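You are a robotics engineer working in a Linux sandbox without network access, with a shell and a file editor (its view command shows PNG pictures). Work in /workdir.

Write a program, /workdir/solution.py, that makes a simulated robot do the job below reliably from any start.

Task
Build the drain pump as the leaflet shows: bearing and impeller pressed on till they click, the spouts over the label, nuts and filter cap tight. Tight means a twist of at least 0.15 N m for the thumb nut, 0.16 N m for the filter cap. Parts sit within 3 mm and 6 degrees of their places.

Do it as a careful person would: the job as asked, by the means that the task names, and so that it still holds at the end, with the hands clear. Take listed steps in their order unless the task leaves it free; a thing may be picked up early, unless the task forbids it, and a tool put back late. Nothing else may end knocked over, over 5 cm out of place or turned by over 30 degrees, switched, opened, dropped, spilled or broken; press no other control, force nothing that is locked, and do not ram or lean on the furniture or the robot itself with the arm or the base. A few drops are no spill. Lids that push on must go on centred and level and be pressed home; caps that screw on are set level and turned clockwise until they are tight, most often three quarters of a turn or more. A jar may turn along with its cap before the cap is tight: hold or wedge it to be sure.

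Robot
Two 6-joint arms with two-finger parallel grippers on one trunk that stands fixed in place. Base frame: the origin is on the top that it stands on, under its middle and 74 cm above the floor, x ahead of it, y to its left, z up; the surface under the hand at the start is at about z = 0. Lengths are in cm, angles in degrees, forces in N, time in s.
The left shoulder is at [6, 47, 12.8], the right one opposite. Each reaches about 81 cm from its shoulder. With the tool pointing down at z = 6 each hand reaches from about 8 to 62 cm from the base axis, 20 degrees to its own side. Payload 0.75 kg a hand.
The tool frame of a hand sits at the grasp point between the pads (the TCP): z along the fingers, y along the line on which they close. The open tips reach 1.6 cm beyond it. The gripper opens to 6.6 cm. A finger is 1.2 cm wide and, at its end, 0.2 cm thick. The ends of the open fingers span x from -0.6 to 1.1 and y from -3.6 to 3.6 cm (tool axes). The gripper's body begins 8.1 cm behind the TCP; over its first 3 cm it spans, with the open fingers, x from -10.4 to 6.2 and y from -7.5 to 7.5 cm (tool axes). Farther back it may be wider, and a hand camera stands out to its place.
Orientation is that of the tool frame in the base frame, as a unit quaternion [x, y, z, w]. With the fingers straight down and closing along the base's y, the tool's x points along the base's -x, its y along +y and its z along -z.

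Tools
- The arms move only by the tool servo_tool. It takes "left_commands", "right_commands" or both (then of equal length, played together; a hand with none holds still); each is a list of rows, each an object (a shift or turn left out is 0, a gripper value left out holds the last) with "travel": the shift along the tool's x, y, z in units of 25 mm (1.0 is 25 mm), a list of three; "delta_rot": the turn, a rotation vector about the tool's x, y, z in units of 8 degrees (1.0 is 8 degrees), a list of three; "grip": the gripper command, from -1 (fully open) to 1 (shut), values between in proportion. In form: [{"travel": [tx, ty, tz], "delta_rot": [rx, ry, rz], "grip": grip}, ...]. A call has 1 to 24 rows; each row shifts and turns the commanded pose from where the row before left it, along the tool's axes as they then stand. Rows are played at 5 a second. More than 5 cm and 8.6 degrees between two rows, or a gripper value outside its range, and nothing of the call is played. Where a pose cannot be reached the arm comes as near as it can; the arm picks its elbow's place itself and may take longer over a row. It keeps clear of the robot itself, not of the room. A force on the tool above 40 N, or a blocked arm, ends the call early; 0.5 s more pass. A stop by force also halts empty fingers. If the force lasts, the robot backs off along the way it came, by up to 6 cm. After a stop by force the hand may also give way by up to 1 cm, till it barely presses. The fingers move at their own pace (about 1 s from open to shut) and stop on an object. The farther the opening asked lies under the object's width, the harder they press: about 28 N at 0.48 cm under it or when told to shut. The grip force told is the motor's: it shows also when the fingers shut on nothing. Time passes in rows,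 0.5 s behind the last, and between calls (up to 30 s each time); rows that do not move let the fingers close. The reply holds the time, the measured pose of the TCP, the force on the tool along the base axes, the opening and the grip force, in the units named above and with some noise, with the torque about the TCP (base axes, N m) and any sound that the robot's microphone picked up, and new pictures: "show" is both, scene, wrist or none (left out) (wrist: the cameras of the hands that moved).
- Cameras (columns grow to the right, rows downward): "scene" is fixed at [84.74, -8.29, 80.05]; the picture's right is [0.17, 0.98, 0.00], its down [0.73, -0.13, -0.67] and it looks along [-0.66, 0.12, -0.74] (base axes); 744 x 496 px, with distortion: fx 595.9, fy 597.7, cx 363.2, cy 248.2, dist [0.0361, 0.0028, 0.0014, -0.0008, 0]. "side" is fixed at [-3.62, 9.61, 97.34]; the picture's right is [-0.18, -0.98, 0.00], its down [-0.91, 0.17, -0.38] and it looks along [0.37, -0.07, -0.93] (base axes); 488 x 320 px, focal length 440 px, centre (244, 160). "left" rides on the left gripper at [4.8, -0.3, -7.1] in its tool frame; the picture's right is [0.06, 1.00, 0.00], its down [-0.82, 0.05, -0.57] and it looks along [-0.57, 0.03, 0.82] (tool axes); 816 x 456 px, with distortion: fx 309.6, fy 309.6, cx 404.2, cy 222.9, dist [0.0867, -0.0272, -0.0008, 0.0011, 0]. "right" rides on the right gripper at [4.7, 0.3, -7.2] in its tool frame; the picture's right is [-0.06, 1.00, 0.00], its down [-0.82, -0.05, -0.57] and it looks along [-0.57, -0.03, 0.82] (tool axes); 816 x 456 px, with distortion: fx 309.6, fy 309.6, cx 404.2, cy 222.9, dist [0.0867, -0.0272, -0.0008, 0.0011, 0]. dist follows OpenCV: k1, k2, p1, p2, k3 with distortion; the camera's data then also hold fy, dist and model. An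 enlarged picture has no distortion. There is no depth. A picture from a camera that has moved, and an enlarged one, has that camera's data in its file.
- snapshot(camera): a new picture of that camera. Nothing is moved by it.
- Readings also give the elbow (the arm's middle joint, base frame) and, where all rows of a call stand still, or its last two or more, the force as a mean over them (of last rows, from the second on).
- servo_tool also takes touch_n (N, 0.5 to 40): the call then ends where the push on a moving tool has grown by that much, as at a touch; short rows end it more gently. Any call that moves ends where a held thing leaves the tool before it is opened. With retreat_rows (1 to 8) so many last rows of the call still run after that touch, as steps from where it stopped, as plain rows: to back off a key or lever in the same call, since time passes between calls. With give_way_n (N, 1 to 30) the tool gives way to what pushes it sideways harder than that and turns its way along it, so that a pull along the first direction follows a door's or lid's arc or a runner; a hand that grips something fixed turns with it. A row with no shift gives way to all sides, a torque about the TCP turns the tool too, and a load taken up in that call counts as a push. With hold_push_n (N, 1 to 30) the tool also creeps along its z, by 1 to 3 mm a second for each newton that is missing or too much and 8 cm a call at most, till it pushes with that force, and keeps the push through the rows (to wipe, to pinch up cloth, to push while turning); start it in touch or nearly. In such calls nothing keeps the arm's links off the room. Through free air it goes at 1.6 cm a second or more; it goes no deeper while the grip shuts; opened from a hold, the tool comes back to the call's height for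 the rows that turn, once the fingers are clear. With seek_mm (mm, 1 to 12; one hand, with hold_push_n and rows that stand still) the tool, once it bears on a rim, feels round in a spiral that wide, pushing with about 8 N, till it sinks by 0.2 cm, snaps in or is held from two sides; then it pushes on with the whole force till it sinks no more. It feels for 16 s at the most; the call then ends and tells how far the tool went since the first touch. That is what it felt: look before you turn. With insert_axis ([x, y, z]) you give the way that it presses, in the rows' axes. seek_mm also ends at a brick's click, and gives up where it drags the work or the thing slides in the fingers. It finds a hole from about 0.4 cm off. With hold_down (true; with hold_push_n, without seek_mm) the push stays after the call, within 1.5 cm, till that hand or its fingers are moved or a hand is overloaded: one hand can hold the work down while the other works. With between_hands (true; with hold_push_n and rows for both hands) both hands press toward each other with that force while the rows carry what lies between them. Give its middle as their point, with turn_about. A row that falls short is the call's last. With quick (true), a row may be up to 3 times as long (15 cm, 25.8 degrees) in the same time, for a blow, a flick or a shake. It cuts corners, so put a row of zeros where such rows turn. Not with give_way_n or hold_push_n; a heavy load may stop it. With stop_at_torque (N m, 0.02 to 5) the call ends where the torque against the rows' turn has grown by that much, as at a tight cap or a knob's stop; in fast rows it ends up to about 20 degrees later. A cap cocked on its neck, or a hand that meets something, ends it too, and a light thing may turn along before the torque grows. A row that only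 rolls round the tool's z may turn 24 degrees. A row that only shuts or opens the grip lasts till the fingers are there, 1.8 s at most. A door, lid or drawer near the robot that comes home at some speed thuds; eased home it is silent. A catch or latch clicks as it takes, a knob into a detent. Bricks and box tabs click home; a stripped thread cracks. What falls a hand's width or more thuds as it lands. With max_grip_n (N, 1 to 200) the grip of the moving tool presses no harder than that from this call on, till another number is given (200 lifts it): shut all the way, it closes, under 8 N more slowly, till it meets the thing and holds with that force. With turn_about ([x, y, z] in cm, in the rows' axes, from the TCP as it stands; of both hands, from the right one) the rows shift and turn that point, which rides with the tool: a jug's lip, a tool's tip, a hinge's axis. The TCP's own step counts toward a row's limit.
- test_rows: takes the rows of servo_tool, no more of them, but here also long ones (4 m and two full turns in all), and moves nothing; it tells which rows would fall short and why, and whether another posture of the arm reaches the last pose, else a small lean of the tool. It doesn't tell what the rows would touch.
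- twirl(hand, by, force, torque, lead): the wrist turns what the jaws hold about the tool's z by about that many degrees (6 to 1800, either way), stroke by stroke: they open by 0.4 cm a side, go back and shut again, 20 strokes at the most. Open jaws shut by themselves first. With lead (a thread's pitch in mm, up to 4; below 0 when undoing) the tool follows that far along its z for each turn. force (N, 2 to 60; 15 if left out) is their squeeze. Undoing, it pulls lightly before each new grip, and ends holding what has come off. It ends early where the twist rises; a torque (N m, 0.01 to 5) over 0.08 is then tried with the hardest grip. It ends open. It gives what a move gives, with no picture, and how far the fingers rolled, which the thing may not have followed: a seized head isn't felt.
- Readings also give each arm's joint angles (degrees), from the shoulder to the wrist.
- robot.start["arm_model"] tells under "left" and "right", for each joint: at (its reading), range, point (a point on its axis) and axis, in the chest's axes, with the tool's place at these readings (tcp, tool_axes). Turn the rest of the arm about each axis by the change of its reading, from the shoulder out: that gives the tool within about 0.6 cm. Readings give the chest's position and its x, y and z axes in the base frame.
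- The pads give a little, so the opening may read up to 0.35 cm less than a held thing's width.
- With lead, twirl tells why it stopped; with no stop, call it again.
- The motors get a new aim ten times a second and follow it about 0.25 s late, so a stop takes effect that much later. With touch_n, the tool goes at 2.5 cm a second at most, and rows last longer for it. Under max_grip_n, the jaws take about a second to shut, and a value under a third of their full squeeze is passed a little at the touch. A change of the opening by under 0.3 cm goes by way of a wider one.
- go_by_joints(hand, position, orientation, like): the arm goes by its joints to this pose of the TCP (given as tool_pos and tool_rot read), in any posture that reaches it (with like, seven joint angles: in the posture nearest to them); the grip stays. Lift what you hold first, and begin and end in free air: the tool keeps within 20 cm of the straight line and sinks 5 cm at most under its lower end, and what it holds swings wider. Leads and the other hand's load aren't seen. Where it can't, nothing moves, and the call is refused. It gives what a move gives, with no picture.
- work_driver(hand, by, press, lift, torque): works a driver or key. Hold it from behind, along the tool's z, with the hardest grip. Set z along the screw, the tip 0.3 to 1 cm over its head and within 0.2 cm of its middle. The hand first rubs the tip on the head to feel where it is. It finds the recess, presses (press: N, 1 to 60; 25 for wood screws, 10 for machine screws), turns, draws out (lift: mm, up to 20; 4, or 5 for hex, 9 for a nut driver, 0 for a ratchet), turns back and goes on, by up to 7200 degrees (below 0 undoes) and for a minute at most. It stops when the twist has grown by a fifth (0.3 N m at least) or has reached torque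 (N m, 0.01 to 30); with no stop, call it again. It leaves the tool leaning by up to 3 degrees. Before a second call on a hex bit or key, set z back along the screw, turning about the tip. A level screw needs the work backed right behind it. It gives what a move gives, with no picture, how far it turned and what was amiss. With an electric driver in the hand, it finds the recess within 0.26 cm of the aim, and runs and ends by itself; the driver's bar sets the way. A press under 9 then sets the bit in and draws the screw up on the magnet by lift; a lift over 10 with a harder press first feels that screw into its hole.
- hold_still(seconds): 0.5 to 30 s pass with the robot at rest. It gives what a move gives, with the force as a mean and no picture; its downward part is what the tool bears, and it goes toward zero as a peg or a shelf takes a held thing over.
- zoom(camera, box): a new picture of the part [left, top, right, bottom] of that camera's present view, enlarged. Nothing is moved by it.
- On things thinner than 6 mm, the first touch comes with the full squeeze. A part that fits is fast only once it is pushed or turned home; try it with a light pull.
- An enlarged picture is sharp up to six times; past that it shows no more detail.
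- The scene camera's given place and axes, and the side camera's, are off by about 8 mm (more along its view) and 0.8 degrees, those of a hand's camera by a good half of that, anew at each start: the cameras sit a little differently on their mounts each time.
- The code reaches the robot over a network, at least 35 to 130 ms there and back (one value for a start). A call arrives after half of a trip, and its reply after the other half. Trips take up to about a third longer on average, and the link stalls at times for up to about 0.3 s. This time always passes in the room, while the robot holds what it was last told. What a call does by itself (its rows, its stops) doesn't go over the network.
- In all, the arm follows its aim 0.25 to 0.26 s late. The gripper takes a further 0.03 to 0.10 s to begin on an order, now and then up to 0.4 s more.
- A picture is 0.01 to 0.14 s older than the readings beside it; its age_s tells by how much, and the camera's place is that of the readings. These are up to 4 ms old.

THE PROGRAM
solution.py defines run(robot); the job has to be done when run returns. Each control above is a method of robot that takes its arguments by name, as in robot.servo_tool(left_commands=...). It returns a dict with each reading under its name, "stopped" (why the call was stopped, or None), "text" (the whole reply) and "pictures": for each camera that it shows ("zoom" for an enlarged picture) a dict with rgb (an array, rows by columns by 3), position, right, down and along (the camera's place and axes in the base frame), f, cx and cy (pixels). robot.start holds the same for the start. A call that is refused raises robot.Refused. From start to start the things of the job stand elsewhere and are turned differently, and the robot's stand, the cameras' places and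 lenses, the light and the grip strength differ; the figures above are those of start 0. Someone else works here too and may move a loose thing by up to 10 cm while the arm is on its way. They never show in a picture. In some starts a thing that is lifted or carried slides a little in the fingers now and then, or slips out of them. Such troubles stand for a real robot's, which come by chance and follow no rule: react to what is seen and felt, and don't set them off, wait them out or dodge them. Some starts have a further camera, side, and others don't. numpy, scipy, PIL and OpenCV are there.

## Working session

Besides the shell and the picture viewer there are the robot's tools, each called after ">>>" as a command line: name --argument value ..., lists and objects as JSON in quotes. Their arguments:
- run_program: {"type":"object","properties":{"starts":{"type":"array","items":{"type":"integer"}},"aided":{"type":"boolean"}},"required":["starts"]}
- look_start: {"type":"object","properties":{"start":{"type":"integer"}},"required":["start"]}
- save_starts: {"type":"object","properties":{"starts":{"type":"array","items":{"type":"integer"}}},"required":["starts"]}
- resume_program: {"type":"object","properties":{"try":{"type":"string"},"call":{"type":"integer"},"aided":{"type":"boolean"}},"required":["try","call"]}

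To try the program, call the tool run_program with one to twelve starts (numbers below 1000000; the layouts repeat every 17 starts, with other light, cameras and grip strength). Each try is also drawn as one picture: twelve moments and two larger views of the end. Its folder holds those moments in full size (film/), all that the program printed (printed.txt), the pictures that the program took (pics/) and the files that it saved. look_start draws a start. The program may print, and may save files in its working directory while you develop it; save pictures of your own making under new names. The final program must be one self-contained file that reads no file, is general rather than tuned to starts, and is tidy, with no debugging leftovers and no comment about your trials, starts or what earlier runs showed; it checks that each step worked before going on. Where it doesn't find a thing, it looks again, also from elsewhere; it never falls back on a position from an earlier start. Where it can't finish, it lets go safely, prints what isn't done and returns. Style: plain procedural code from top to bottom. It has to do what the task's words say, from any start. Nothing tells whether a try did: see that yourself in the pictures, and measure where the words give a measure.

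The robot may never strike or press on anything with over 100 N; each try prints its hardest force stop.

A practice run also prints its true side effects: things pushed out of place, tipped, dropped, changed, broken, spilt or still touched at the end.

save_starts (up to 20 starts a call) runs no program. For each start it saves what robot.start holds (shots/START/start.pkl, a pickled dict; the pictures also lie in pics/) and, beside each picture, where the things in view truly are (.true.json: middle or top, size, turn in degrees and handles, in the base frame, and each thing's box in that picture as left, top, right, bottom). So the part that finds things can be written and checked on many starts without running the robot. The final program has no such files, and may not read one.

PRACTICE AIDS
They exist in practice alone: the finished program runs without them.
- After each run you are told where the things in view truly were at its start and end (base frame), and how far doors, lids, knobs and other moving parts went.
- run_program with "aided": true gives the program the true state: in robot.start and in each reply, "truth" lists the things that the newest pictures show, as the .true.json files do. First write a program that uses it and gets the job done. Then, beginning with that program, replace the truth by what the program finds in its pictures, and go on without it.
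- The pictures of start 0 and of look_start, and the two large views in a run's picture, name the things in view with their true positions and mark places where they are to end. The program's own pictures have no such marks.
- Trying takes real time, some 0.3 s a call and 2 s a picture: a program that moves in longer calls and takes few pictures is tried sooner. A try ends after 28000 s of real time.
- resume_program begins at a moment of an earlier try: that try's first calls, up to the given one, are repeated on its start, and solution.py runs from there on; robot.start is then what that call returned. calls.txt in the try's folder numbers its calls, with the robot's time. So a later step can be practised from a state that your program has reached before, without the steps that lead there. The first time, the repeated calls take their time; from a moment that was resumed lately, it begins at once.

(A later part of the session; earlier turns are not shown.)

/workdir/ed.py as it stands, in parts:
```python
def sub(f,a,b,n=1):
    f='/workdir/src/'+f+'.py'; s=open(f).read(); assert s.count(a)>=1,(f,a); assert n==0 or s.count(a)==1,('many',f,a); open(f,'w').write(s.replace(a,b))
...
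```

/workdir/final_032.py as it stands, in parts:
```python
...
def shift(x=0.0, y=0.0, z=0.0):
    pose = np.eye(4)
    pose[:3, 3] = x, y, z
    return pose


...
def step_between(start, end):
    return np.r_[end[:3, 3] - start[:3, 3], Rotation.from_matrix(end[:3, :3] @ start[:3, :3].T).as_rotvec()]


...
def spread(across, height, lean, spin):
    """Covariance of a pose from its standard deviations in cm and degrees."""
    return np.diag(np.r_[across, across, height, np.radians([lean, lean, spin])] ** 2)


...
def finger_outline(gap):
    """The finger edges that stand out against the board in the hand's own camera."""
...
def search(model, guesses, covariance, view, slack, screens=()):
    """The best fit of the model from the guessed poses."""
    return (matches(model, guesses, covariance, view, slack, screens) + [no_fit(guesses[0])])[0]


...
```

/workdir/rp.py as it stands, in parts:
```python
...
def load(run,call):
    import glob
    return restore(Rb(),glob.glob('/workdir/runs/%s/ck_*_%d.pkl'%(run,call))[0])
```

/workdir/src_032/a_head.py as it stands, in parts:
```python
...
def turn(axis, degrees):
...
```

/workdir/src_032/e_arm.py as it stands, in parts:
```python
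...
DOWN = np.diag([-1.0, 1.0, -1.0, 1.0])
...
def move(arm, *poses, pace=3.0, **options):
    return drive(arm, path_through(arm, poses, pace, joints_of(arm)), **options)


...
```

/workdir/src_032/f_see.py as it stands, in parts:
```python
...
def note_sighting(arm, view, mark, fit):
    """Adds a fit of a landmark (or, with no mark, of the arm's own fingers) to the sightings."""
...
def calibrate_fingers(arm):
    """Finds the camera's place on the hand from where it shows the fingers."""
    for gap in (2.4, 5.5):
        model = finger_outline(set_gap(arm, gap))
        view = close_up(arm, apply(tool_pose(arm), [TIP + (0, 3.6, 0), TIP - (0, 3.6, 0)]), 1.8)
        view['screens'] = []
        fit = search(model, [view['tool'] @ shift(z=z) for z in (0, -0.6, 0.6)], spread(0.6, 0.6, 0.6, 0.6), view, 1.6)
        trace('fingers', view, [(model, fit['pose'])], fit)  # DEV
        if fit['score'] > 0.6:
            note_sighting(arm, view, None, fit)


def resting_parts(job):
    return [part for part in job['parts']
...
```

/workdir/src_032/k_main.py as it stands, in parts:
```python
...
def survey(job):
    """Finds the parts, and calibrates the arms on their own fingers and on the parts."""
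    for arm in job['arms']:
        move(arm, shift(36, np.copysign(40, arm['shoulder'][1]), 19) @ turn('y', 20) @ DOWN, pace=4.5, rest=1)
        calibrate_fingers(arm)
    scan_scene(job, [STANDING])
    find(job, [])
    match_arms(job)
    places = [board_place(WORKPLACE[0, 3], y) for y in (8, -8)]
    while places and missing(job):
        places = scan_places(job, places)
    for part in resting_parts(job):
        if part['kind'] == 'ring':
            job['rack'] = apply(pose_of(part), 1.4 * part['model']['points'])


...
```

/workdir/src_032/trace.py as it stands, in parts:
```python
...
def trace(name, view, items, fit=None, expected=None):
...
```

View /workdir/pics/m.png

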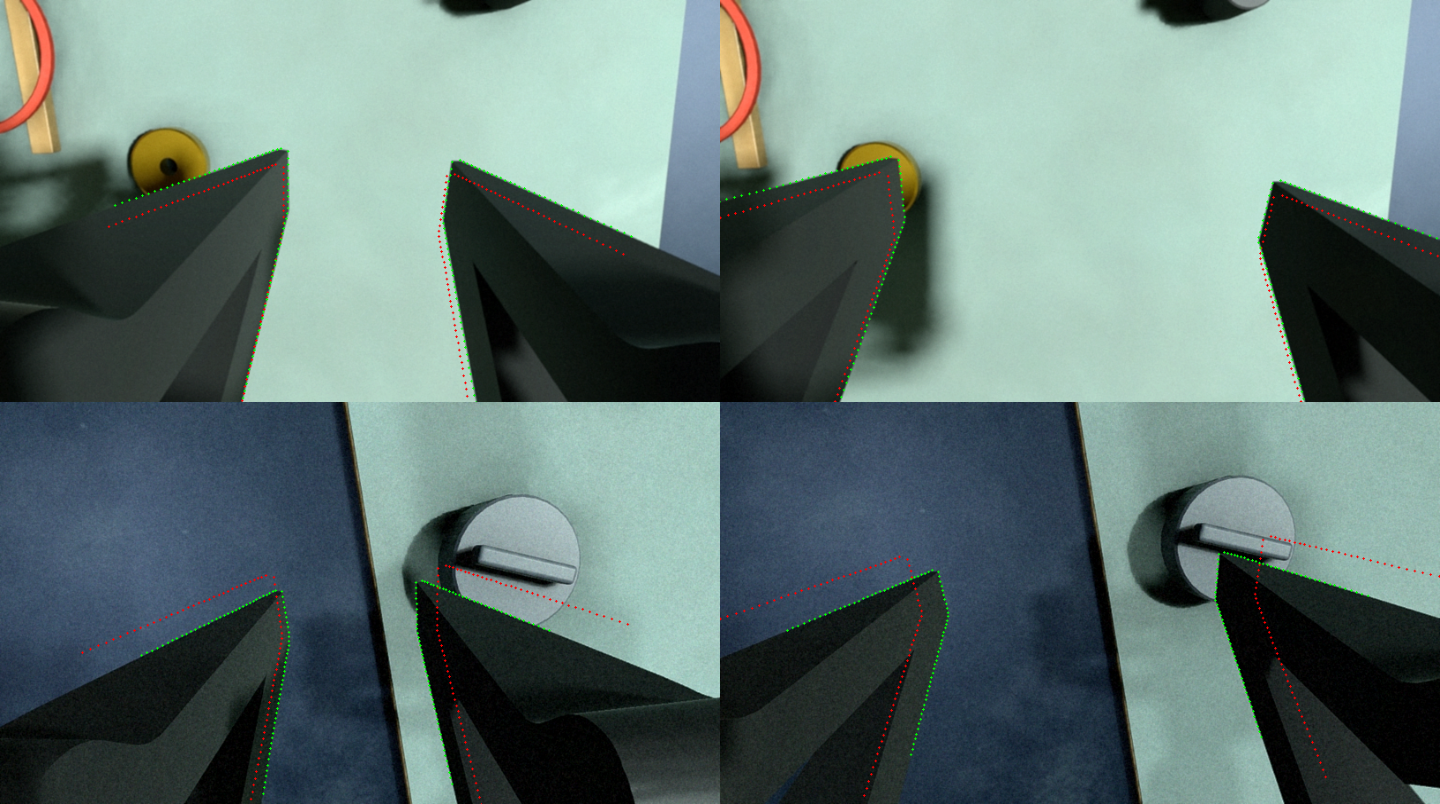

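```bash
cd /workdir && cat > t18.py <<'E'
import pickle, glob, sys, numpy as np
import final_032 as S
np.set_printoptions(precision=2, suppress=True, linewidth=200)
E={}
for d in sorted(glob.glob('runs/0[23]*')):
    n=int(d.split('start')[1]); ck=sorted(glob.glob(d+'/ck_cap*')) or sorted(glob.glob(d+'/ck_motor*'))
    if ck:
        try: job=pickle.load(open(ck[0],'rb'))[0]
        except Exception as e: continue
        for a in job['arms']:
            R=a['mount'][:3,:3]
            E[n,a['name']]=np.r_[R.T@a['errors'][6:9], np.degrees(R.T@a['errors'][9:]), a['errors'][:6]]
P=np.array(list(E.values())); print(len(P)); print('mean',P.mean(0)); print('std',P.std(0)); print(np.percentile(P,[0,2,10,50,90,98,100],axis=0))
for k,v in sorted(E.items(),key=lambda kv:-abs(kv[1][2]))[:12]: print(k,v)
E
python t18.py; grep -n "mount" src/*.py
```

```text
188
mean [-0.02  0.07  0.01  0.09  0.05  0.   -0.03  0.07  0.   -0.02 -0.13 -0.48]
std [0.28 0.28 0.54 0.29 0.33 0.29 0.93 0.26 0.19 2.54 1.43 2.91]
[[-0.77 -0.76 -1.34 -0.64 -0.85 -0.73 -3.42 -0.62 -0.83 -7.85 -2.69 -8.62]
 [-0.58 -0.49 -1.05 -0.46 -0.65 -0.54 -1.57 -0.5  -0.37 -7.55 -2.39 -8.38]
 [-0.39 -0.28 -0.67 -0.26 -0.35 -0.4  -0.96 -0.26 -0.23 -2.95 -1.9  -3.76]
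 [-0.03  0.05  0.02  0.08  0.02  0.   -0.11  0.09 -0.    0.45  0.05 -0.57]
 [ 0.29  0.43  0.69  0.46  0.5   0.38  1.07  0.38  0.24  1.84  2.11  4.38]
 [ 0.51  0.62  1.06  0.71  0.75  0.59  2.99  0.64  0.41  6.36  2.77  5.74]
 [ 0.9   0.7   1.53  0.99  0.85  0.69  3.13  0.89  0.54  6.49  3.07  6.1 ]]
(70, 'right') [-0.23  0.55  1.53  0.06 -0.85  0.51  0.03  0.09  0.28  0.45  0.35 -0.07]
(86, 'left') [-0.44  0.32 -1.34  0.06  0.47  0.15 -0.08  0.36 -0.18 -0.25  1.61 -0.18]
(60, 'left') [-0.21 -0.06  1.3   0.21  0.06 -0.57 -0.23  0.1   0.08  0.11 -1.73 -2.61]
(4, 'left') [ 0.28  0.03  1.22  0.72  0.23 -0.03  0.66  0.2  -0.2  -2.99 -2.4  -1.74]
(50021, 'left') [ 0.33  0.04 -1.2   0.15  0.71 -0.31  0.52  0.29 -0.15 -1.1  -1.72 -1.7 ]
(65, 'right') [-0.1  -0.09  1.18  0.11 -0.02  0.63 -1.42 -0.29  0.4   1.5   1.04  5.94]
(78, 'left') [ 0.03 -0.06 -1.13 -0.06  0.78 -0.04 -0.3   0.19 -0.07  0.61  0.26 -2.93]
(50, 'right') [-0.21  0.29 -1.07 -0.47  0.06  0.46 -0.26  0.01 -0.04  1.58 -1.74 -1.81]
(10, 'left') [-0.19  0.19 -1.04 -0.17  0.79 -0.04 -0.25  0.17 -0.05  0.56  0.29 -2.85]
(63, 'left') [ 0.27 -0.08  1.02  0.63 -0.07 -0.23 -0.58  0.09  0.11  1.77  0.15 -1.62]
(58, 'left') [-0.42 -0.28  1.01 -0.2   0.6  -0.24  0.36  0.43 -0.27 -1.03 -1.76 -2.14]
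(98, 'left') [-0.1   0.04  0.98 -0.13 -0.05  0.14 -0.81  0.09 -0.06  1.8  -1.26 -1.68]
src/e_arm.py:31:    """An arm's state; 'errors' holds its six joint offsets and the six errors of its camera's mount."""
src/e_arm.py:38:    arm['mount'] = inverse(read_pose(arm)) @ camera_pose(picture)
src/f_see.py:12:    eye = tool @ nudged(arm['mount'], arm['errors'][6:])
src/f_see.py:137:    view['joints'] = solve_joints(arm, view['pose'] @ inverse(arm['mount']))
src/f_see.py:158:    return arm['lens'] | {'pose': tool @ nudged(arm['mount'], arm['errors'][6:])}
```

```bash
cd /workdir && cat > t19.py <<'E'
import pickle, glob, sys, numpy as np, cv2
from final_032 import *
np.set_printoptions(precision=2, suppress=True, linewidth=200)
rows=[]
for d in sorted(glob.glob('runs/02[3-9]*')+glob.glob('runs/03[01]*')):
    try: f=open(d+'/trace.pkl','rb')
    except Exception: continue
    for k in range(4):
        try: t=pickle.load(f)
        except Exception: break
        if t['name']!='fingers': continue
        v=dict(t['view']); v['image']=cv2.imdecode(t['jpg'],1).astype('float32'); v['fields']={}; v['screens']=[]
        model=finger_outline(t['gap'])
        out=[]
        for extra in (0,-1.5,1.5):
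            tool=shift(*extra*v['pose'][:3,2])@v['tool']
            g=[shift(*z*v['pose'][:3,2])@tool for z in sorted(np.linspace(-3.2,3.2,17),key=abs)]
            fit=search(model,g,spread(.6,.6,.6,.6),v,1.6)
            out+= [fit['score'],np.linalg.norm(step_between(t['fit']['pose'],fit['pose'])[:3])]
        rows.append((t['fit']['score'],*out))
        if max(out[1::2])>0.05 or out[0]<0.8: print(d,k,np.array(rows[-1]),flush=True)
R=np.array(rows); print(len(R),np.percentile(R,[0,1,5,50,95,100],axis=0))
E
python t19.py
```

```text
runs/023_start47 3 [0.78 0.78 0.   0.78 0.   0.78 0.  ]
runs/024_start15 2 [0.8  0.79 0.01 0.79 0.01 0.79 0.01]
runs/027_start70 2 [0.66 0.95 0.44 0.95 0.43 0.95 0.44]
runs/027_start72 2 [0.77 0.77 0.   0.77 0.   0.78 0.  ]
runs/029_start69 3 [0.73 0.72 0.   0.72 0.   0.72 0.  ]
360 [[0.66 0.72 0.   0.72 0.   0.72 0.  ]
 [0.79 0.8  0.   0.8  0.   0.8  0.  ]
 [0.86 0.86 0.   0.86 0.   0.86 0.  ]
 [0.93 0.93 0.   0.93 0.   0.93 0.  ]
 [0.97 0.97 0.   0.97 0.   0.97 0.  ]
 [0.98 0.98 0.44 0.98 0.43 0.98 0.44]]
```

```bash
cd /workdir && cat src/g_room.py src/h_find.py
```

```text
# ---------------------------------------------------------------- keeping clear of things

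# The robot's pole and the bases of its arms, each as x, y, heights and the radii at those heights.
COLUMNS = [(0, 0, (6, 8, 11, 13, 44), (5.2, 4.0, 4.0, 2.7, 2.7)),
           (6, -47, (8, 10, 16, 20), (9.0, 7.5, 7.5, 2.0)),
           (6, 47, (8, 10, 16, 20), (9.0, 7.5, 7.5, 2.0))]
TRUNK = np.array([apply(shift(x, y) @ turn('z', angle), (np.interp(z, heights, radii), 0, z))
                  for x, y, heights, radii in COLUMNS
                  for angle in range(0, 360, 15) for z in range(0, heights[-1] + 1, 2)])
NOTHING = np.zeros((0, 3))
LEAFLET_FOOT, LEAFLET_FACE = np.array([48.0, 0.0, BOARD_TOP]), unit([-1, 0, 0.73])
HAND_BODY = [box((2, 6.8), (-2, 2), (-10, -5.8)), box((-4, 3.2), (-8, 8), (-10.8, -7.4)),
             box((-11, -3), (-2.8, 2.8), (-14.2, -8.6)), box((-4.6, 4.6), (-4.6, 4.6), (-25, -10))]


def hand_blocks(gap, model=None, hold=None):
    """Convex blocks round the hand and the part that it holds, in the tool frame."""
    blocks = HAND_BODY + [block(finger_corners(gap, side, 0) + finger_corners(gap, side, 6.3)) for side in (-1, 1)]
    blocks.append(box((-2.9, 2.4), (-gap / 2 - 3.2, gap / 2 + 3.2), (-8, -4.5)))
    if model is not None:
        blocks.append(box(*np.c_[model['points'].min(axis=0), model['points'].max(axis=0)], hold))
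    return blocks


def obstacles(job, spared=None):
    """Points on all resting parts but the spared one and those that it carries."""
    return np.vstack([NOTHING] + [points_of(part) for part in resting_parts(job) if carrier(part) is not spared])


def unknown_height(job):
    """How high the parts whose places aren't known may stand."""
    return BOARD_TOP + max([part['model']['points'][:, 2].max() + (0 if part['seat'] is None else part['seat'][2, 3])
                            for part in job['parts'] if not located(part)], default=0)


def crowding(blocks, pose, points):
    """How near the blocks come to the points and to the robot's trunk, as a cost; infinite if they touch."""
    points = np.vstack([TRUNK, points])
    local = apply(inverse(pose), points[np.linalg.norm(points - pose[:3, 3], axis=1) < 28])
    room = min((local @ piece['planes'][:, :3].T + piece['planes'][:, 3]).max(axis=1).min(initial=9)
               for piece in blocks)
    return 1 / min(room + 0.3, 2.0) if room > 0.05 else np.inf


def lowest(blocks, pose, direction=UP):
    return (apply(pose, np.vstack([piece['corners'] for piece in blocks])) @ direction).min()


def strain(arm, pose, blocks=HAND_BODY, points=NOTHING, floor=BOARD_TOP):
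    """How awkward a pose of the tool is, and how near to things and the leaflet; infinite if it can't be taken."""
    if not reaches(arm, pose) or lowest(blocks, pose) < floor - 0.25:
        return np.inf
    joints, past_leaflet = solve_joints(arm, pose), LEAFLET_FOOT @ LEAFLET_FACE - lowest(blocks, pose, LEAFLET_FACE)
    return (crowding(blocks, pose, points) + 2 * max(past_leaflet, 0)
            + (joints[5] / 150) ** 2 + (joints[3] / 70) ** 2 + (max(30 - joints[4], 0) / 15) ** 2
            + max((48 - joints[2]) / 12, (joints[2] - 145) / 8, 0) ** 2)


def stretch(arm, pose):
    """How far out from its shoulder an arm has to go to be over a pose."""
    return np.linalg.norm(pose[:2, 3] - arm['shoulder'][:2])


def within_reach(arm, pose):
    """The pose drawn toward the middle of the arm's range until the arm reaches it."""
    outward = (pose[:3, 3] - arm['shoulder']) * (1, 1, 0)
    for length in np.arange(0, 16, 0.5) * np.sign(38 - np.linalg.norm(outward)):
        if reaches(arm, shift(*unit(outward) * length) @ pose):
            return shift(*unit(outward) * length) @ pose
    return pose


def lift_needed(blocks, pose, points, margin):
    """How far the blocks must be raised from a pose to pass over the points with a margin."""
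    local, lift = apply(inverse(pose), points[np.linalg.norm(points - pose[:3, 3], axis=1) < 28]), -np.inf
    for piece in blocks:
        normals, offsets = piece['planes'][:, :3], piece['planes'][:, 3]
        rate = normals @ pose[2, :3] + 1e-9
        crossing = (margin - local @ normals.T - offsets) / rate
        enter, leave = crossing[:, rate < 0].max(axis=1), crossing[:, rate > 0].min(axis=1)
        lift = (-enter[enter < leave]).max(initial=lift)
    return lift


def still_holds(arm):
    """Whether a part is in the fingers; one that has left them counts as lost, and the hand draws back from it."""
    if arm['held'] and reading(arm, 'finger_gap') < max(arm['span'] - 0.8, 0.15):
        lose(arm['held'], tool_pose(arm)[:3, 3])
        let_go(arm, 5)
    return bool(arm['held'])


def travel(arm, goal, pace=3.0, **options):
    """Goes to a pose in an arc as high as the things on the way call for; tells whether nothing stopped it."""
    start, goal, joints, points = tool_pose(arm), within_reach(arm, goal), joints_of(arm), obstacles(arm['job'])
    gap = max(reading(arm, 'finger_gap'), options.get('gap', 0))
    blocks = hand_blocks(gap, arm['held'] and arm['held']['model'], arm['hold'])
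    fine, coarse = ([start] + [chain(arm, angles)[0] for angles in path_through(arm, [goal], step, joints)]
                    for step in (1.0, pace))
    floor = max(unknown_height(arm['job']) + 2, 0 if arm['held'] else BOARD_TOP + 5)
    margin = 1.5 if arm['held'] and arm['held'] is not arm['job']['motor'] else 2.8
    lifts = [max(lift_needed(blocks, pose, points, margin), floor - lowest(blocks, pose)) for pose in fine]
    tops = np.array([start[:3, 3], goal[:3, 3]] + [pose[:3, 3] + UP * lift for pose, lift in zip(fine, lifts)])
    arc = []
    for pose in coarse:
        heights = tops[:, 2] - np.maximum(np.linalg.norm(tops[:, :2] - pose[:2, 3], axis=1) - pace, 0)
        height = heights.max(initial=min(start[2, 3], goal[2, 3]) if arm['held'] else pose[2, 3])
        arc.append(within_reach(arm, shift(z=height - pose[2, 3]) @ pose))
    path = path_through(arm, arc[:1], pace, joints) if arc[0][2, 3] > start[2, 3] + 0.3 else []
    path += [solve_joints(arm, pose) for pose in arc[1:]]
    path += path_through(arm, [goal], pace, path[-1]) if arc[-1][2, 3] > goal[2, 3] + 0.1 else []
    stopped = drive(arm, path, rest=1, **options)['stopped']
    still_holds(arm)
    return not stopped


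def park(arm):
    """Takes the hand to its own side, clear of the work and of the other hand."""
    for _ in range(2):
        if abs(tool_pose(arm)[1, 3]) < 38 or tool_pose(arm)[2, 3] < 15:
            travel(arm, shift(32, np.copysign(44, arm['shoulder'][1]), 22) @ DOWN, pace=4.5)


def make_way(arm):
    for other in arm['job']['arms']:
        if other is not arm:
            park(other)


# ---------------------------------------------------------------- finding the parts

KIT = ('motor', 'housing', 'ring', 'filter', 'impeller', 'bearing', 'cap', 'collar', 'rotor', 'nut', 'nut', 'nut')
# The least proof that may be a part; the dark rotor shows poorly in the hand's shadow.
FAIR_PROOF = dict.fromkeys(MODELS, 0.42) | {'motor': 0.38, 'pump': 0.38, 'rotor': 0.36, 'nut': 0.46, 'cap': 0.47}
PLAIN_PROOF = 0.62
# The tilts at which a part may rest, each with the number of directions to try.
STANDING, LYING, LEANING = {0: 1}, {90: 48, 180: 1}, {20: 10, 40: 18, 62: 24, 80: 30}
POSTURES = (STANDING, LYING, LEANING)


def stances(kind, place, tilts):
    """The poses in which a part may rest at a place with these tilts; a large one may be astride the board's edge."""
    spins = [turn('z', spin) for spin in range(0, SYMMETRY[kind] or 1, 6 if SYMMETRY[kind] == 360 else 15)]
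    if tilts is STANDING:
        return [shift(*place) @ shift(z=0.4 * (kind == 'ring')) @ spin for spin in spins]
    if SYMMETRY[kind] == 360 and (tilts is LYING or kind != 'housing'):
        return [shift(*place) @ turn('y', -9 if tilts is LYING else -5) @ spin for spin in spins]
    if kind == 'housing':
        tilts, spins = {20: 8, 40: 12, 62: 15, 85: 18, 115: 15, 150: 9, 180: 1}, spins[::5]
    poses = [turn('z', 360 * k / ways) @ turn('y', angle) @ spin @ shift(*-middle_of(MODELS[kind]))
             for angle, ways in tilts.items() for k in range(ways) for spin in spins[::1 if kind == 'housing' else 3]]
    return [shift(*place) @ shift(z=-apply(pose, MODELS[kind]['points'])[:, 2].min()) @ pose for pose in poses]


def girth(part):
    return np.hypot(*part['model']['points'][:, :2].T).mean()


def centre_of(part, pose=None):
    return apply(pose_of(part) if pose is None else pose, middle_of(part['model']))


def vacant(part, pose, close=False):
    """Whether a part could rest at a pose: short of the leaflet, not in or under another, nor where grips were empty.

    Much smaller parts don't count, since it may have pushed them aside; nor do unsure ones against a close look.
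    """
    middle = centre_of(part, pose)
    for other in resting_parts(part['job']):
        if girth(other) < 0.55 * girth(part) or close and not other['checked']:
            continue
        place, above = apply(inverse(pose_of(other)), [middle, middle + 50 * UP])
        apart = np.linalg.norm(middle - centre_of(other))
        near = other is not part['job']['motor'] and apart < 0.9 * (girth(part) + girth(other))
        if carrier(other) is not part and (near or hides(other['model'], above, place[None])[0]):
            return False
    empty_grips = sum(np.linalg.norm(middle - place) < 1.5 for place in part['job']['empty'])
    return empty_grips < 3 and -5 < middle[0] < (LEAFLET_FOOT[0] + 1.5 if abs(middle[1]) < 25 else 58)


def unscreened(job, eye, points, screens=()):
    """Which of the points neither the large parts nearby nor the given (model, pose) pairs hide from an eye."""
    nearby = [(part['model'], pose_of(part)) for part in resting_parts(job)
              if SYMMETRY[part['kind']] >= 180 and 2.5 < distance(pose_of(part), shift(*points.mean(axis=0))) < 14]
    seen = np.ones(len(points), bool)
    for model, place in [*nearby, *screens]:
        seen &= ~hides(model, apply(inverse(place), eye), apply(inverse(place), points))
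    return seen


def could_be(part, view, pose):
    """Whether a view may show a part at a pose: its colour is there, the place is open, and no other is mistaken."""
    eye = view['pose'][:3, 3]
    alike = [eye + 2 * (centre_of(other) - eye) for other in resting_parts(part['job'])
             if other['checked'] and other['kind'] != 'collar'
             and 0.6 < girth(other) / girth(part) < 1.7 and girth(part) < 1]
    covers = hides(part['model'], apply(inverse(pose), eye), apply(inverse(pose), np.reshape(alike, (-1, 3)))).any()
    return (not covers and has_colour(part['kind'], pose, view) and vacant(part, pose)
            and unscreened(part['job'], eye, apply(pose, part['model']['points'][::12])).mean() > 0.3)


def missing(job, kinds=MODELS):
    return [part for part in job['parts'] if part['kind'] in kinds and part['mark'] is None and part['seat'] is None]


def adopt_leads(job):
    """Takes each missing part, for the time being, to be at the best lead that there is for its kind."""
    for part in missing(job):
        leads = job['leads'].get(part['kind'], [])
        while leads and not located(part):
            pose, doubt = leads.pop(0)
            if vacant(part, pose):
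                suspect(part, pose, doubt)


def merit(fit):
    """A fit's proof, less a little if the part would have to lean on something."""
    return fit['proof'] - 0.06 * (abs(wrapped(tilt(fit['pose']), 90)) > 12)


def sightings_of(part, view, place, slack, tilts):
    """Likely fits of a part within slack (cm) of a place; a tipped one is fitted again, more finely, where it shows."""
    kind, model, likely = part['kind'], part['model'], partial(could_be, part, view)
    covariance, keep = (spread(5, 0.3, 2, 5), 5) if tilts is STANDING else (spread(5, 0.5, 10, 10), 20)
    fits, middles = matches(model, stances(kind, place, tilts), covariance, view, slack, (), keep, likely), []
    for fit in () if tilts is STANDING else sorted(fits, key=merit, reverse=True):
        middle = np.r_[centre_of(part, fit['pose'])[:2], place[2]]
        elsewhere = all(np.linalg.norm(middle - other) > 2 * girth(part) for other in middles)
        if fit['proof'] > 0.2 and len(middles) < 3 and elsewhere:
            middles.append(middle)
            spun = [fit['pose'] @ turn('z', spin) for spin in range(0, SYMMETRY[kind], 6)]
            others = [] if SYMMETRY[kind] == 360 else stances(kind, middle, tilts) + [flipped(model, fit['pose'])]
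            fits += matches(model, spun + others, covariance, view, 1.5, (), 12, likely)
    fits = [fit | {'view': view} for fit in fits]  # DEV
    return [fit for fit in fits if merit(fit) > FAIR_PROOF[kind] and likely(fit['pose'])]


def distinct(fits, apart):
    """The best of the fits at each place, the best first."""
    kept = []
    for fit in sorted(fits, key=merit, reverse=True):
        kept += [fit] * all(distance(fit['pose'], other['pose']) > apart for other in kept)
    return kept


def recognise(job, views, slack, doubt, postures):
    """Gathers leads to the missing parts within slack (cm) of the places that the (view, place) pairs show."""
    for kind in dict.fromkeys(part['kind'] for part in missing(job)):
        parts, fits = missing(job, [kind]), []
        for tilts in [STANDING] if kind == 'collar' else postures:
            for view, place in views:
                if sum(merit(fit) > (0.5 if kind == 'housing' else 0.66) for fit in fits) < len(parts):
                    fits = distinct(fits + sightings_of(parts[0], view, place, slack, tilts), 3 * girth(parts[0]))
        for fit in fits[:len(parts) + 2]: trace('lead ' + kind, fit['view'], [(parts[0]['model'], fit['pose'])], fit)  # DEV
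        job['leads'][kind] = [(fit['pose'], doubt) for fit in fits[:len(parts) + 2]]
        adopt_leads(job)


def board_place(x, y):
    """A place on the board, or between its height and the table's where the board may already have ended."""
    return np.array([x, y, BOARD_TOP if x > BOARD_EDGE else 0.6])


def patch_round(place, half, heights=(-1, 6)):
    return place + [(x, y, z) for x in (-half, 0, half) for y in (-half, 0, half) for z in heights]


def share_seen(arm, tool, points):
    """The share of the points that the hand's camera has in plain view from a pose of the tool."""
    lens = hand_lens(arm, tool)
    eye = lens['pose'][:3, 3]
    steep = unit(eye - points)[:, 2] > 0.55
    return (steep & in_view(lens, points, 8) & unscreened(arm['job'], eye, points, [(finger_screen(6.6), tool)])).mean()


def visit(job, points, arm=None):
    """Takes an empty hand to a new vantage from which its camera shows the points; gives that arm."""
    middle = points.mean(axis=0)
    spot = shift(*middle)
    free = [arm for arm in job['arms'] if not arm['held'] and stretch(arm, spot) < 65]
    arm = arm or min(free or job['arms'], key=lambda arm: stretch(arm, spot) + 0.2 * distance(tool_pose(arm), spot))
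    make_way(arm)
    if arm['held']:
        set_down(arm, free_spots(arm['held']))
    blocks, others, start = hand_blocks(6.6), obstacles(job), tool_pose(arm)
    height = max(17 + 0.3 * middle[2], unknown_height(job) + 3)
    poses = [shift(*middle[:2], height) @ turn('z', way) @ shift(x=-back) @ DOWN
             for way in range(0, 360, 20) for back in (12, 7)]
    costs = [strain(arm, pose, blocks, others) + distance(pose, start) / 80 + 2 * (distance(pose, start) < 6)
             for pose in poses]
    best = min(np.argsort(costs)[:12], key=lambda k: costs[k] - 4 * share_seen(arm, poses[k], points))
    if costs[best] < np.inf:
        travel(arm, poses[best], gap=6.6)
    return arm


def confirm(arm, part):
    """Looks at a part; its place is sure once it shows plainly, or fairly and just as it did before."""
    before, doubt = pose_of(part), part['mark']['doubt']
    proof = look(arm, part) * vacant(part, pose_of(part), close=True)
    steady = (np.linalg.norm(centre_of(part) - centre_of(part, before)) < 0.4 + 2 * doubt
              and tilt(inverse(before) @ pose_of(part)) < 12)
    part['checked'] |= proof > (FAIR_PROOF[part['kind']] if steady else PLAIN_PROOF)


def reconsider(arm, part):
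    """Tries every stance of a part round the place where it was thought to be; tells whether one of them fits."""
    place, foot = board_place(*centre_of(part)[:2]), points_of(part)[:, 2].min()
    place[2] = foot if foot > 4 else place[2]
    view = close_up(arm, points_of(part), 3)
    fits = [fit for tilts in POSTURES for fit in sightings_of(part, view, place, 4, tilts)]
    for fit in sorted(fits, key=merit)[-1:]: trace('anew ' + part['kind'], view, [(part['model'], fit['pose'])], fit)  # DEV
    if fits:
        suspect(part, max(fits, key=merit)['pose'], 0.4)
    return bool(fits)


def look_round(part, arm=None):
    """Takes a hand to where it sees a part well, and looks at all loose parts in view; gives that arm."""
    arm = visit(part['job'], points_of(part), arm)
    for other in resting_parts(part['job']):
        enough = 0.4 if other is part else 0.85
        if other['seat'] is None and share_seen(arm, tool_pose(arm), points_of(other)) > enough:
            confirm(arm, other)
    return arm


def match_arms(job):
    """Has both hands look at a part near the workplace, so that the arms agree on where things are."""
    parts = [part for part in resting_parts(job) if part['checked']]
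    for part in sorted(parts, key=lambda part: distance(pose_of(part), WORKPLACE) - 2 * girth(part))[:4]:
        for arm in job['arms']:
            if not has_seen(arm, part):
                look_round(part, arm)
        if all(has_seen(arm, part) for arm in job['arms']):
            return


def follow_up(job):
    """Looks closely, from other sides, at each part whose place isn't sure yet, and forgets those that aren't there."""
    while part := next((part for part in resting_parts(job) if not part['checked'] and part['kind'] != 'collar'), None):
        for attempt in range(3):
            arm = look_round(part)
            if part['checked'] or attempt == 2 or not reconsider(arm, part):
                break
        if not part['checked']:
            lose(part, pose_of(part)[:3, 3])
            adopt_leads(job)
    job['leads'] = {}


def scan_scene(job, postures):
    """Looks for the missing parts in enlarged pictures of the fixed camera, and learns how far that camera is off."""
    places = [board_place(x, y) for y in (0, -20, 20, -40, 40) for x in (38, 18)]
    views = [make_view(zoom_on(job, 'scene', job['scene'], patch_round(place, 10), 2)) for place in places]
    for view in views:
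        view['pose'][:2, 3] += job['scene error']
    recognise(job, list(zip(views, places)), 12, 1.4, postures)
    leads = [(part, centre_of(part)) for part in resting_parts(job) if not part['checked']]
    follow_up(job)
    errors = [centre_of(part) - place for part, place in leads if part['checked']]
    if len(errors) > 4:
        error = np.median(errors, axis=0)[:2]
        job['scene error'] += error
        for part, _ in leads:
            if located(part) and part['mark']['column'] is None:
                suspect(part, shift(*error) @ pose_of(part), 0.7)


def scan_places(job, places):
    """Looks for the missing parts with a hand's camera, at the first place and all others in view; gives the rest."""
    arm = visit(job, patch_round(places[0], 5, [1]))
    shown = [True] + [share_seen(arm, tool_pose(arm), patch_round(place, 5, [1])) > 0.85 for place in places[1:]]
    margin = 0.6 + min(map(girth, missing(job, GRIPS) or missing(job)))
    views = [(close_up(arm, patch_round(place, 5), margin), place) for place, show in zip(places, shown) if show]
    for view, place in views: trace('cell %d %d %d' % tuple(place), view, [])  # DEV
    recognise(job, views, 6.5, 0.4, POSTURES)
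    follow_up(job)
    return [place for place, show in zip(places, shown) if not show]


def sweep(job, hint):
    """Searches for the missing parts from a place outward, until all are found or every place has been seen."""
    places = [board_place(x, y) for x in (13, 23, 33, 43) for y in range(-45, 46, 10) if x > 20 or abs(y) < 40]
    places += [board_place(3, y) for y in (-31, -21, -11, 11, 21, 31)] + [board_place(*hint)]
    if located(job['motor']) and np.linalg.norm(pose_of(job['motor'])[:2, 3] - hint) < 9:
        places.append(apply(pose_of(job['motor']), (0, 0, 8.1 if job['motor']['kind'] == 'pump' else 4.6)))
    places.sort(key=lambda place: np.linalg.norm(place[:2] - hint) + 20 * (place[0] < 5))
    for visits in range(len(places)):
        if visits == 2 and missing(job, GRIPS):
            scan_scene(job, POSTURES)
        if places and missing(job, GRIPS):
            places = scan_places(job, places)


def find(job, wanted):
    """Makes sure of the parts' places, searching for any that was just lost and for the wanted ones.

    Before the last search all loose parts are forgotten, in case a wanted one has been taken for another.
    """
    follow_up(job)
    if job['hint'] is not None:
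        sweep(job, job['hint'])
    if not all(map(located, wanted)):
        sweep(job, np.array([33, 8]))
    if not all(map(located, wanted)):
        for part in resting_parts(job):
            if part is not job['motor'] and part['seat'] is None:
                lose(part, np.array([18, -8]))
        sweep(job, np.array([18, -8]))
    job['hint'] = None
    for part in wanted:
        if not located(part):
            raise RuntimeError(f"the {part['kind']} is nowhere to be seen")
```

```bash
cd /workdir && cat > /tmp/e1.py <<'E'
from ed import *
sub('f_see', '''    """Finds the camera's place on the hand from where it shows the fingers."""
    for gap in (2.4, 5.5):''', '''    """Finds the camera's place on the hand from where it shows the fingers; tells whether they showed clearly."""
    scores = []
    for gap in (2.4, 5.5):''')
sub('f_see', '''        fit = search(model, [view['tool'] @ shift(z=z) for z in (0, -0.6, 0.6)], spread(0.6, 0.6, 0.6, 0.6), view, 1.6)
''', '''        depths = sorted(np.linspace(-3.2, 3.2, 17), key=abs)
        guesses = [shift(*depth * view['pose'][:3, 2]) @ view['tool'] for depth in depths]
        fit = search(model, guesses, spread(0.6, 0.6, 0.6, 0.6), view, 1.6)
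''')
sub('f_see', '''            note_sighting(arm, view, None, fit)
''', '''            note_sighting(arm, view, None, fit)
        scores.append(fit['score'])
    return max(scores) > 0.75
''')
sub('k_main', '''        move(arm, shift(36, np.copysign(40, arm['shoulder'][1]), 19) @ turn('y', 20) @ DOWN, pace=4.5, rest=1)
        calibrate_fingers(arm)
''', '''        for x, y in ((36, 40), (33, 32), (30, 42)):
            move(arm, shift(x, np.copysign(y, arm['shoulder'][1]), 19) @ turn('y', 20) @ DOWN, pace=4.5, rest=1)
            if calibrate_fingers(arm):
                break
''')
E
PYTHONPATH=. python /tmp/e1.py && ./build.sh && cat src/i_hand.py
```

```text
2238 solution.py
# ---------------------------------------------------------------- picking parts up and putting them down

ANY_TURN = range(0, 360, 15)
ACROSS_SPOUTS = [side + extra for side in (90, 270) for extra in range(-30, 31, 15)]


def make_grip(height, depth, width, opening, turns=ANY_TURN):
    """The fingers meet a part at a height on its axis, where it is so wide, and reach past that by depth."""
    return {'height': height, 'depth': depth, 'width': width, 'opening': opening, 'turns': turns}


GRIPS = {'motor': make_grip(5.1, 0.35, 5.4, 6.6, range(30, 360, 60)),
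         'rotor': make_grip(5.6, 0.4, 0.6, 2.5),
         'bearing': make_grip(0.8, 0.3, 2.75, 4.2),
         'impeller': make_grip(1.0, 0.4, 1.55, 3.2, range(45, 360, 90)),
         'ring': make_grip(0.25, 0.3, 6.2, 6.6),
         'housing': make_grip(6.5, 0.5, 5.0, 6.6, ACROSS_SPOUTS),
         'pump': make_grip(11.06, 0.5, 5.0, 6.6, ACROSS_SPOUTS),
         'nut': make_grip(1.0, 0.35, 2.18, 3.8),
         'filter': make_grip(4.5, 0.4, 0.48, 2.5, (0, 180)),
         'cap': make_grip(1.8, 0.5, 5.8, 6.6)}
SIDE_GRIPS = {'rotor': make_grip(2.6, 0.6, 1.9, 3.6),
              'impeller': make_grip(0.3, 0.4, 3.4, 5.0),
              'housing': make_grip(7.0, 0.4, 5.0, 6.6),
              'filter': make_grip(2.7, 0.8, 3.8, 5.6, range(0, 360, 10))}
STUD_GRIP = make_grip(8.9, 0.4, 0.6, 2.5)
RUN_UP = 4.5
# The tilts at which a part is put down: standing if the hand can do that, or else on its side or on its head.
RESTING_TILTS = (0, 12, -12, 22, -22, 90, -90, 100, -100, 180)


def grasp_pose(grip, spin, lean):
    """The tool's pose in the part's frame."""
    from_tips = shift(-TIP[0], 0, grip['depth'] - TIP[2])
    return shift(z=grip['height']) @ turn('z', spin) @ DOWN @ turn('y', lean) @ from_tips


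def grasps(part, leans, grip):
    """The ways to take a part as (strain, arm, grip, pose of the tool on the part), the easiest first."""
    job, options = part['job'], []
    points, blocks = obstacles(job, part), hand_blocks(grip['opening'])
    floor = points_of(part)[:, 2].min()
    for lean in leans:
        for spin in grip['turns']:
            grasp = grasp_pose(grip, spin, lean)
            pose = pose_of(part) @ grasp
            if tilt(pose) > 125 and abs(pose[2, 1]) < 0.35:
                repeats = sum(distance(pose, other) < 2 and np.linalg.norm(step_between(pose, other)[3:]) < 0.45
                              for other in job['tried'])
                extra = ((lean / 30) ** 2 + ((180 - tilt(pose)) / 30) ** 2 + 4 * abs(pose[2, 1]) + 2 * repeats
                         + max(crowding(blocks, pose @ shift(z=-back), points) for back in (RUN_UP / 2, RUN_UP)))
                options += [(strain(arm, pose, blocks, points, floor) + extra, arm, grip, grasp) for arm in job['arms']
                            if reaches(arm, shift(z=2.5) @ pose) and reaches(arm, pose @ shift(z=-2.5))]
    return sorted((option for option in options if option[0] < np.inf), key=lambda option: option[0])


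def height_over(arm, pose):
    return tool_pose(arm)[2, 3] - pose[2, 3]


def line_up(arm, point, mouth):
    """Brings a point of the tool just over where it is at the mouth, a pose of the tool; gives that place's height.

    The aim lies a little toward the shoulder, since the elbow gives outward when the hand sinks.
    """
    target = apply(mouth, point)
    move(arm, shift(z=0.6) @ mouth, pace=1.2, rest=1)
    settle(arm, shift(z=0.6) @ mouth)
    trim(arm, point, target + 0.07 * unit((arm['shoulder'] - target) * (1, 1, 0)), 0.07)
    tell(arm, 'trimmed %s' % apply(mouth, point))  # DEV
    return target[2]


def thread_in(arm, point, mouth, goal):
    """Goes through a narrow place, the mouth, toward the goal (both poses of the tool)."""
    height = line_up(arm, point, mouth)
    path = [lowered(arm, joints_of(arm), point, height + rise) for rise in (0.2, -0.1, -0.3)]
    drive(arm, path + path_through(arm, [goal], 0.5, path[-1]), rest=1)


def sink(arm, point, height, **options):
    """Lowers a point of the tool to a height by the shoulder alone, so that it doesn't skid if it meets something."""
    joints = joints_of(arm)
    start = apply(chain(arm, joints)[0], point)[2]
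    heights = np.linspace(start, height, int(abs(start - height) / 0.4) + 2)[1:]
    drive(arm, [lowered(arm, joints, point, height) for height in heights], rest=1, **options)


def descend(arm, goal):
    """Goes straight to a pose and corrects what the joints' friction leaves over, unless something is in the way."""
    move(arm, goal, pace=1.0, rest=1)
    if height_over(arm, goal) < 0.6:
        settle(arm, goal, 0.2, 2)


def back_off(arm, length):
    """Draws the hand back along its fingers, and on if what was left of a push keeps it short."""
    goal = within_reach(arm, tool_pose(arm) @ shift(z=-length))
    move(arm, goal, pace=1.2, rest=1)
    settle(arm, goal, 0.8, 2)


def pick_up(part, arm, grip, grasp):
    """Takes a part and lifts it; tells whether it is in the fingers."""
    make_way(arm)
    planned = pose_of(part) @ grasp
    part['job']['tried'].append(planned)
    if not travel(arm, planned @ shift(z=-RUN_UP), gap=grip['opening']):
        return False
    if not look(arm, part) and not look_afresh(arm, part, [2.0]):
        return False
    goal = pose_of(part) @ grasp
    if distance(goal, planned) > 1.5 or np.linalg.norm(step_between(planned, goal)[3:]) > 0.2:
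        return False
    if grip['opening'] - grip['width'] < 1:
        top = min(part['model']['points'][:, 2].max() - grip['height'], 1.0) + grip['depth']
        thread_in(arm, TIP, goal @ shift(z=-top), goal)
        if 0.2 < height_over(arm, goal) < 0.8:
            sink(arm, TIP, apply(goal, TIP)[2])
    else:
        move(arm, goal @ shift(z=-2), pace=1.5)
        descend(arm, goal)
    tell(arm, 'down %s' % apply(goal, TIP)); truth(arm['job'], part['kind'])  # DEV
    if height_over(arm, goal) > 0.8 or not max(grip['width'] - 0.45, 0.15) < set_gap(arm, 0) < grip['width'] + 0.25:
        tell(arm, 'MISSED')  # DEV
        part['job']['empty'] += [centre_of(part)] * (reading(arm, 'finger_gap') < 0.15)
        set_gap(arm, grip['opening'])
        back_off(arm, 4)
        suspect(part, pose_of(part))
        return False
    tell(arm, 'shut')  # DEV
    arm['held'], arm['hold'], arm['span'] = part, inverse(tool_pose(arm)) @ pose_of(part), reading(arm, 'finger_gap')
    arm['hold'][1, 3] -= apply(arm['hold'], (0, 0, grip['height']))[1]
    move(arm, within_reach(arm, shift(z=2.4) @ tool_pose(arm)), pace=1.5, rest=1)
    return still_holds(arm)


def let_go(arm, length=3.5):
    """Opens the fingers while easing off any push, and draws them back."""
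    pose = tool_pose(arm)
    drive(arm, [joints_of(arm)], gap=reading(arm, 'finger_gap') + 0.9, rest=2)
    arm['held'] = None
    back_off(arm, length - height_over(arm, pose))


def set_down_pose(arm, part, hold, spots, angles):
    """The tool's pose that best puts a held part on one of the spots, tilted by the first angle that allows it."""
    points, blocks = obstacles(arm['job'], part), hand_blocks(GRIPS[part['kind']]['opening'])
    spots = [spot for spot in spots if stretch(arm, spot) < 56]
    for angle in (angle for angle in angles if tilt(inverse(hold) @ turn('y', angle)) > 115):
        for spot in spots[:3] + spots[3:60:6]:
            poses = []
            for spin in [0] if part is arm['job']['motor'] else range(0, 360, 20):
                pose = spot @ turn('z', spin) @ inverse(hold) @ turn('y', angle)
                poses.append(shift(z=BOARD_TOP - apply(pose @ hold, part['model']['points'])[:, 2].min()) @ pose)
            costs = [strain(arm, pose, blocks, points) + strain(arm, shift(z=3) @ pose, blocks, points)
                     for pose in poses]
            if min(costs) < np.inf:
                return poses[int(np.argmin(costs))]
    return None


def set_down(arm, spots):
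    """Puts the held part down on one of the spots."""
    part = arm['held']
    look_at_held(arm)
    goal = set_down_pose(arm, part, arm['hold'], spots, RESTING_TILTS)
    if goal is None:
        goal = tool_pose(arm)
    travel(arm, shift(z=2.2) @ goal)
    if not still_holds(arm):
        return
    look_at_held(arm)
    bottom = apply(goal @ arm['hold'], part['model']['points'])[:, 2].min()
    goal = shift(z=BOARD_TOP - bottom - 0.1) @ goal
    move(arm, goal, pace=0.8, rest=1)
    if height_over(arm, goal) > 0.3:
        move(arm, goal, rest=1)
    tell(arm, 'set down')  # DEV
    pose = tool_pose(arm) @ arm['hold']
    let_go(arm, 4.5)
    suspect(part, swung(shift(z=BOARD_TOP - pose[2, 3]) @ pose, pose[:3, 2], UP) if tilt(pose) < 45 else pose)


def free_spots(part, site=WORKPLACE):
    """Places on the board where a part is clear of the others and of the pump's site, the best first."""
    job, radius = part['job'], np.hypot(*part['model']['points'][:, :2].T).max()
    points, options = np.vstack([obstacles(job, part), job['rack']]), []
    for spot in (shift(x, y, BOARD_TOP) for x in np.arange(22.5, 41, 2.5) for y in np.arange(-37.5, 38, 2.5)):
        room = np.linalg.norm(points[:, :2] - spot[:2, 3], axis=1).min(initial=distance(spot, site) - 11) - radius
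        if room > 0.8 and 20 < min(stretch(arm, spot) for arm in job['arms']) < 52:
            options.append((8 / min(room, 7) + distance(spot, pose_of(part)) / 25, spot))
    return [spot for _, spot in sorted(options, key=lambda option: option[0])]


def relocate(part, spots):
    """Tries to put a part on one of the spots, as nearly upright as it can; tells whether there is a way."""
    kind, fallen = part['kind'], tilt(pose_of(part)) > 45
    grips = [GRIPS[kind], SIDE_GRIPS.get(kind, GRIPS[kind])][::-1 if fallen else 1]
    leans = (0, -10, 10) if SYMMETRY[kind] == 360 and not fallen else range(-180, 180, 10)
    options = grasps(part, leans, grips[0]) or grasps(part, leans, grips[1])
    for angle in RESTING_TILTS:
        for _, arm, grip, grasp in options[:16]:
            if set_down_pose(arm, part, inverse(grasp), spots, [angle]) is not None:
                log('RELOCATE', part['kind'], arm['name'], _, 'lean', 180 - tilt(grasp), 'tool tilt', 180 - tilt(pose_of(part) @ grasp), 'to', angle)  # DEV
                if pick_up(part, arm, grip, grasp):
                    set_down(arm, spots)
                return True
    return False


def workable(job, pose, spare):
    """Whether both arms reach over the motor and its posts at a pose, with so much room to spare."""
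    places = [(pose, 20.0)] + [(pose @ post, 14.0) for post in POSTS]
    return tilt(pose) < 2 and all(
        place[0, 3] > 18 + spare / 2 and reaches(arm, shift(*place[:2, 3], height + spare) @ DOWN)
        for arm in job['arms'] for place, height in places)


def in_the_way(part, site):
    """Whether a loose part is too near the motor's foot plate at a site, or will be under the housing's spouts."""
    plate, points = MODELS['motor']['solids'][0]['planes'], apply(inverse(site), points_of(part))
    plate = plate[np.abs(plate[:, 2]) < 0.5]
    return carrier(part) is not part['job']['motor'] and (
        (points @ plate[:, :3].T + plate[:, 3]).max(axis=1).min() < (0.9 if part['kind'] == 'collar' else 2.0)
        or part['kind'] in ('nut', 'filter', 'cap') and np.hypot(*points[:, :2].T).min() < 9.3)


def motor_sites(job, stuck):
    """The poses at which the motor could be worked on, clear of collar and stuck parts, and how cramped each is."""
    fixed = [part for part in resting_parts(job) if part['kind'] == 'collar'] + list(stuck)
    sites = [shift(x, y, BOARD_TOP) @ turn('z', spin)
             for x in (23, 24.5, 26) for y in np.arange(-3, 3.1, 0.75) for spin in ANY_TURN]
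    return [(site, sum(not workable(job, site, spare) for spare in (0, 1, 2))) for site in sites
            if workable(job, site, -2) and not any(in_the_way(part, site) for part in fixed)]


def place_motor(job, stuck=()):
    """Stands the motor level where both arms reach it, clear of the stuck parts, after moving others off that site."""
    motor, sites, spare = job['motor'], motor_sites(job, stuck), 0
    for _ in range(14):
        find(job, [motor])
        pose = pose_of(motor)
        if tilt(pose) > 2:
            sites = [(site, cramped) for site, cramped in sites
                     if distance(site, pose) > 2 or angle_between(site[:3, 0], pose[:3, 0]) > 10]
        settled = tilt(pose) < 2 and not any(located(part) and in_the_way(part, pose) for part in stuck)
        if not sites or settled and (stuck or workable(job, pose, spare)):
            job['site'] = pose if workable(job, pose, spare) else job['site']
            return
        ways = grasps(motor, (0, -10, 10), GRIPS[motor['kind']])[:6]
        costs = [sum(9 if part['kind'] == 'ring' else 1 for part in resting_parts(job) if in_the_way(part, site))
                 + 2 * cramped + distance(site, WORKPLACE) / 4 + np.linalg.norm(step_between(pose, site)[3:]) / 8
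                 + 20 * all(strain(arm, site @ grasp) == np.inf for _, arm, _, grasp in ways)
                 for site, cramped in sites]
        site = sites[int(np.argmin(costs))][0]
        blockers = [part for part in resting_parts(job) if in_the_way(part, site) and part['kind'] != 'collar'][:1]
        log('SITE', site[:2, 3], heading(site[:3, 0]), len(sites), min(costs), [part['kind'] for part in blockers])  # DEV
        spare = spare if blockers else -2
        if not (relocate(blockers[0], free_spots(blockers[0], site)) if blockers else relocate(motor, [site])):
            sites = [(other, cramped) for other, cramped in sites
                     if other is not site and not any(in_the_way(part, other) for part in blockers)]


def liftable(job):
    """Whether the pump can be lifted: by its spigot until the ring is on, by its neck once a nut holds the housing."""
    fitted = [part['kind'] for part in job['parts'] if part['seat'] is not None]
    return 'nut' in fitted if job['motor']['kind'] == 'pump' else 'ring' not in fitted


def astray(job, limit):
    """Whether the pump should go back, being tilted, or awkwardly placed and more than limit (cm) from its site."""
    pose = pose_of(job['motor'])
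    awkward = distance(pose, job['site']) > limit and not workable(job, pose, 0)
    return job['restored'] < 5 and (tilt(pose) > 3 or awkward)


def restore_pump(job):
    """Takes the pump back to its site; while it can't be lifted, it is slid there by a stud."""
    motor = job['motor']
    job['restored'] += 1
    if liftable(job):
        place_motor(job)
        return
    way = shift(*(job['site'] - pose_of(motor))[:2, 3])
    blocks, points = hand_blocks(STUD_GRIP['opening']), obstacles(job)
    poses = [pose_of(motor) @ post @ grasp_pose(STUD_GRIP, spin, 0) for post in POSTS for spin in ANY_TURN]
    options = [(strain(arm, pose, blocks, points) + strain(arm, shift(z=2) @ way @ pose) + distance(pose, job['site']),
                arm, pose) for arm in job['arms'] for pose in poses]
    cost, arm, pose = min(options, key=lambda option: option[0])
    if cost == np.inf:
        raise RuntimeError('the pump is out of reach')
    make_way(arm)
    travel(arm, shift(z=3) @ pose, gap=STUD_GRIP['opening'])
    descend(arm, pose)
    if set_gap(arm, 0) > 0.15:
        tell(arm, 'DRAG')  # DEV
        move(arm, way @ pose, pace=0.6, rest=1)
        suspect(motor, way @ pose_of(motor), 2.0)
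    else:
        suspect(motor, pose_of(motor))
    let_go(arm)


def clear_round(part):
    """Moves the nearest thing that can be moved away from a part that the fingers can't get at."""
    job, motor, place = part['job'], part['job']['motor'], centre_of(part)[:2]
    gaps = [(np.linalg.norm(points_of(other)[:, :2] - place, axis=1).min(), other) for other in resting_parts(job)
            if other is not part and other['seat'] is None and other['kind'] != 'collar']
    for gap, other in sorted(gaps, key=lambda entry: entry[0]):
        if gap < 6 and other is motor and liftable(job):
            return place_motor(job, [part])
        if gap < 6 and other is not motor and relocate(other, free_spots(other)):
            return None
    raise RuntimeError(f"there is no way to take the {part['kind']}")
```

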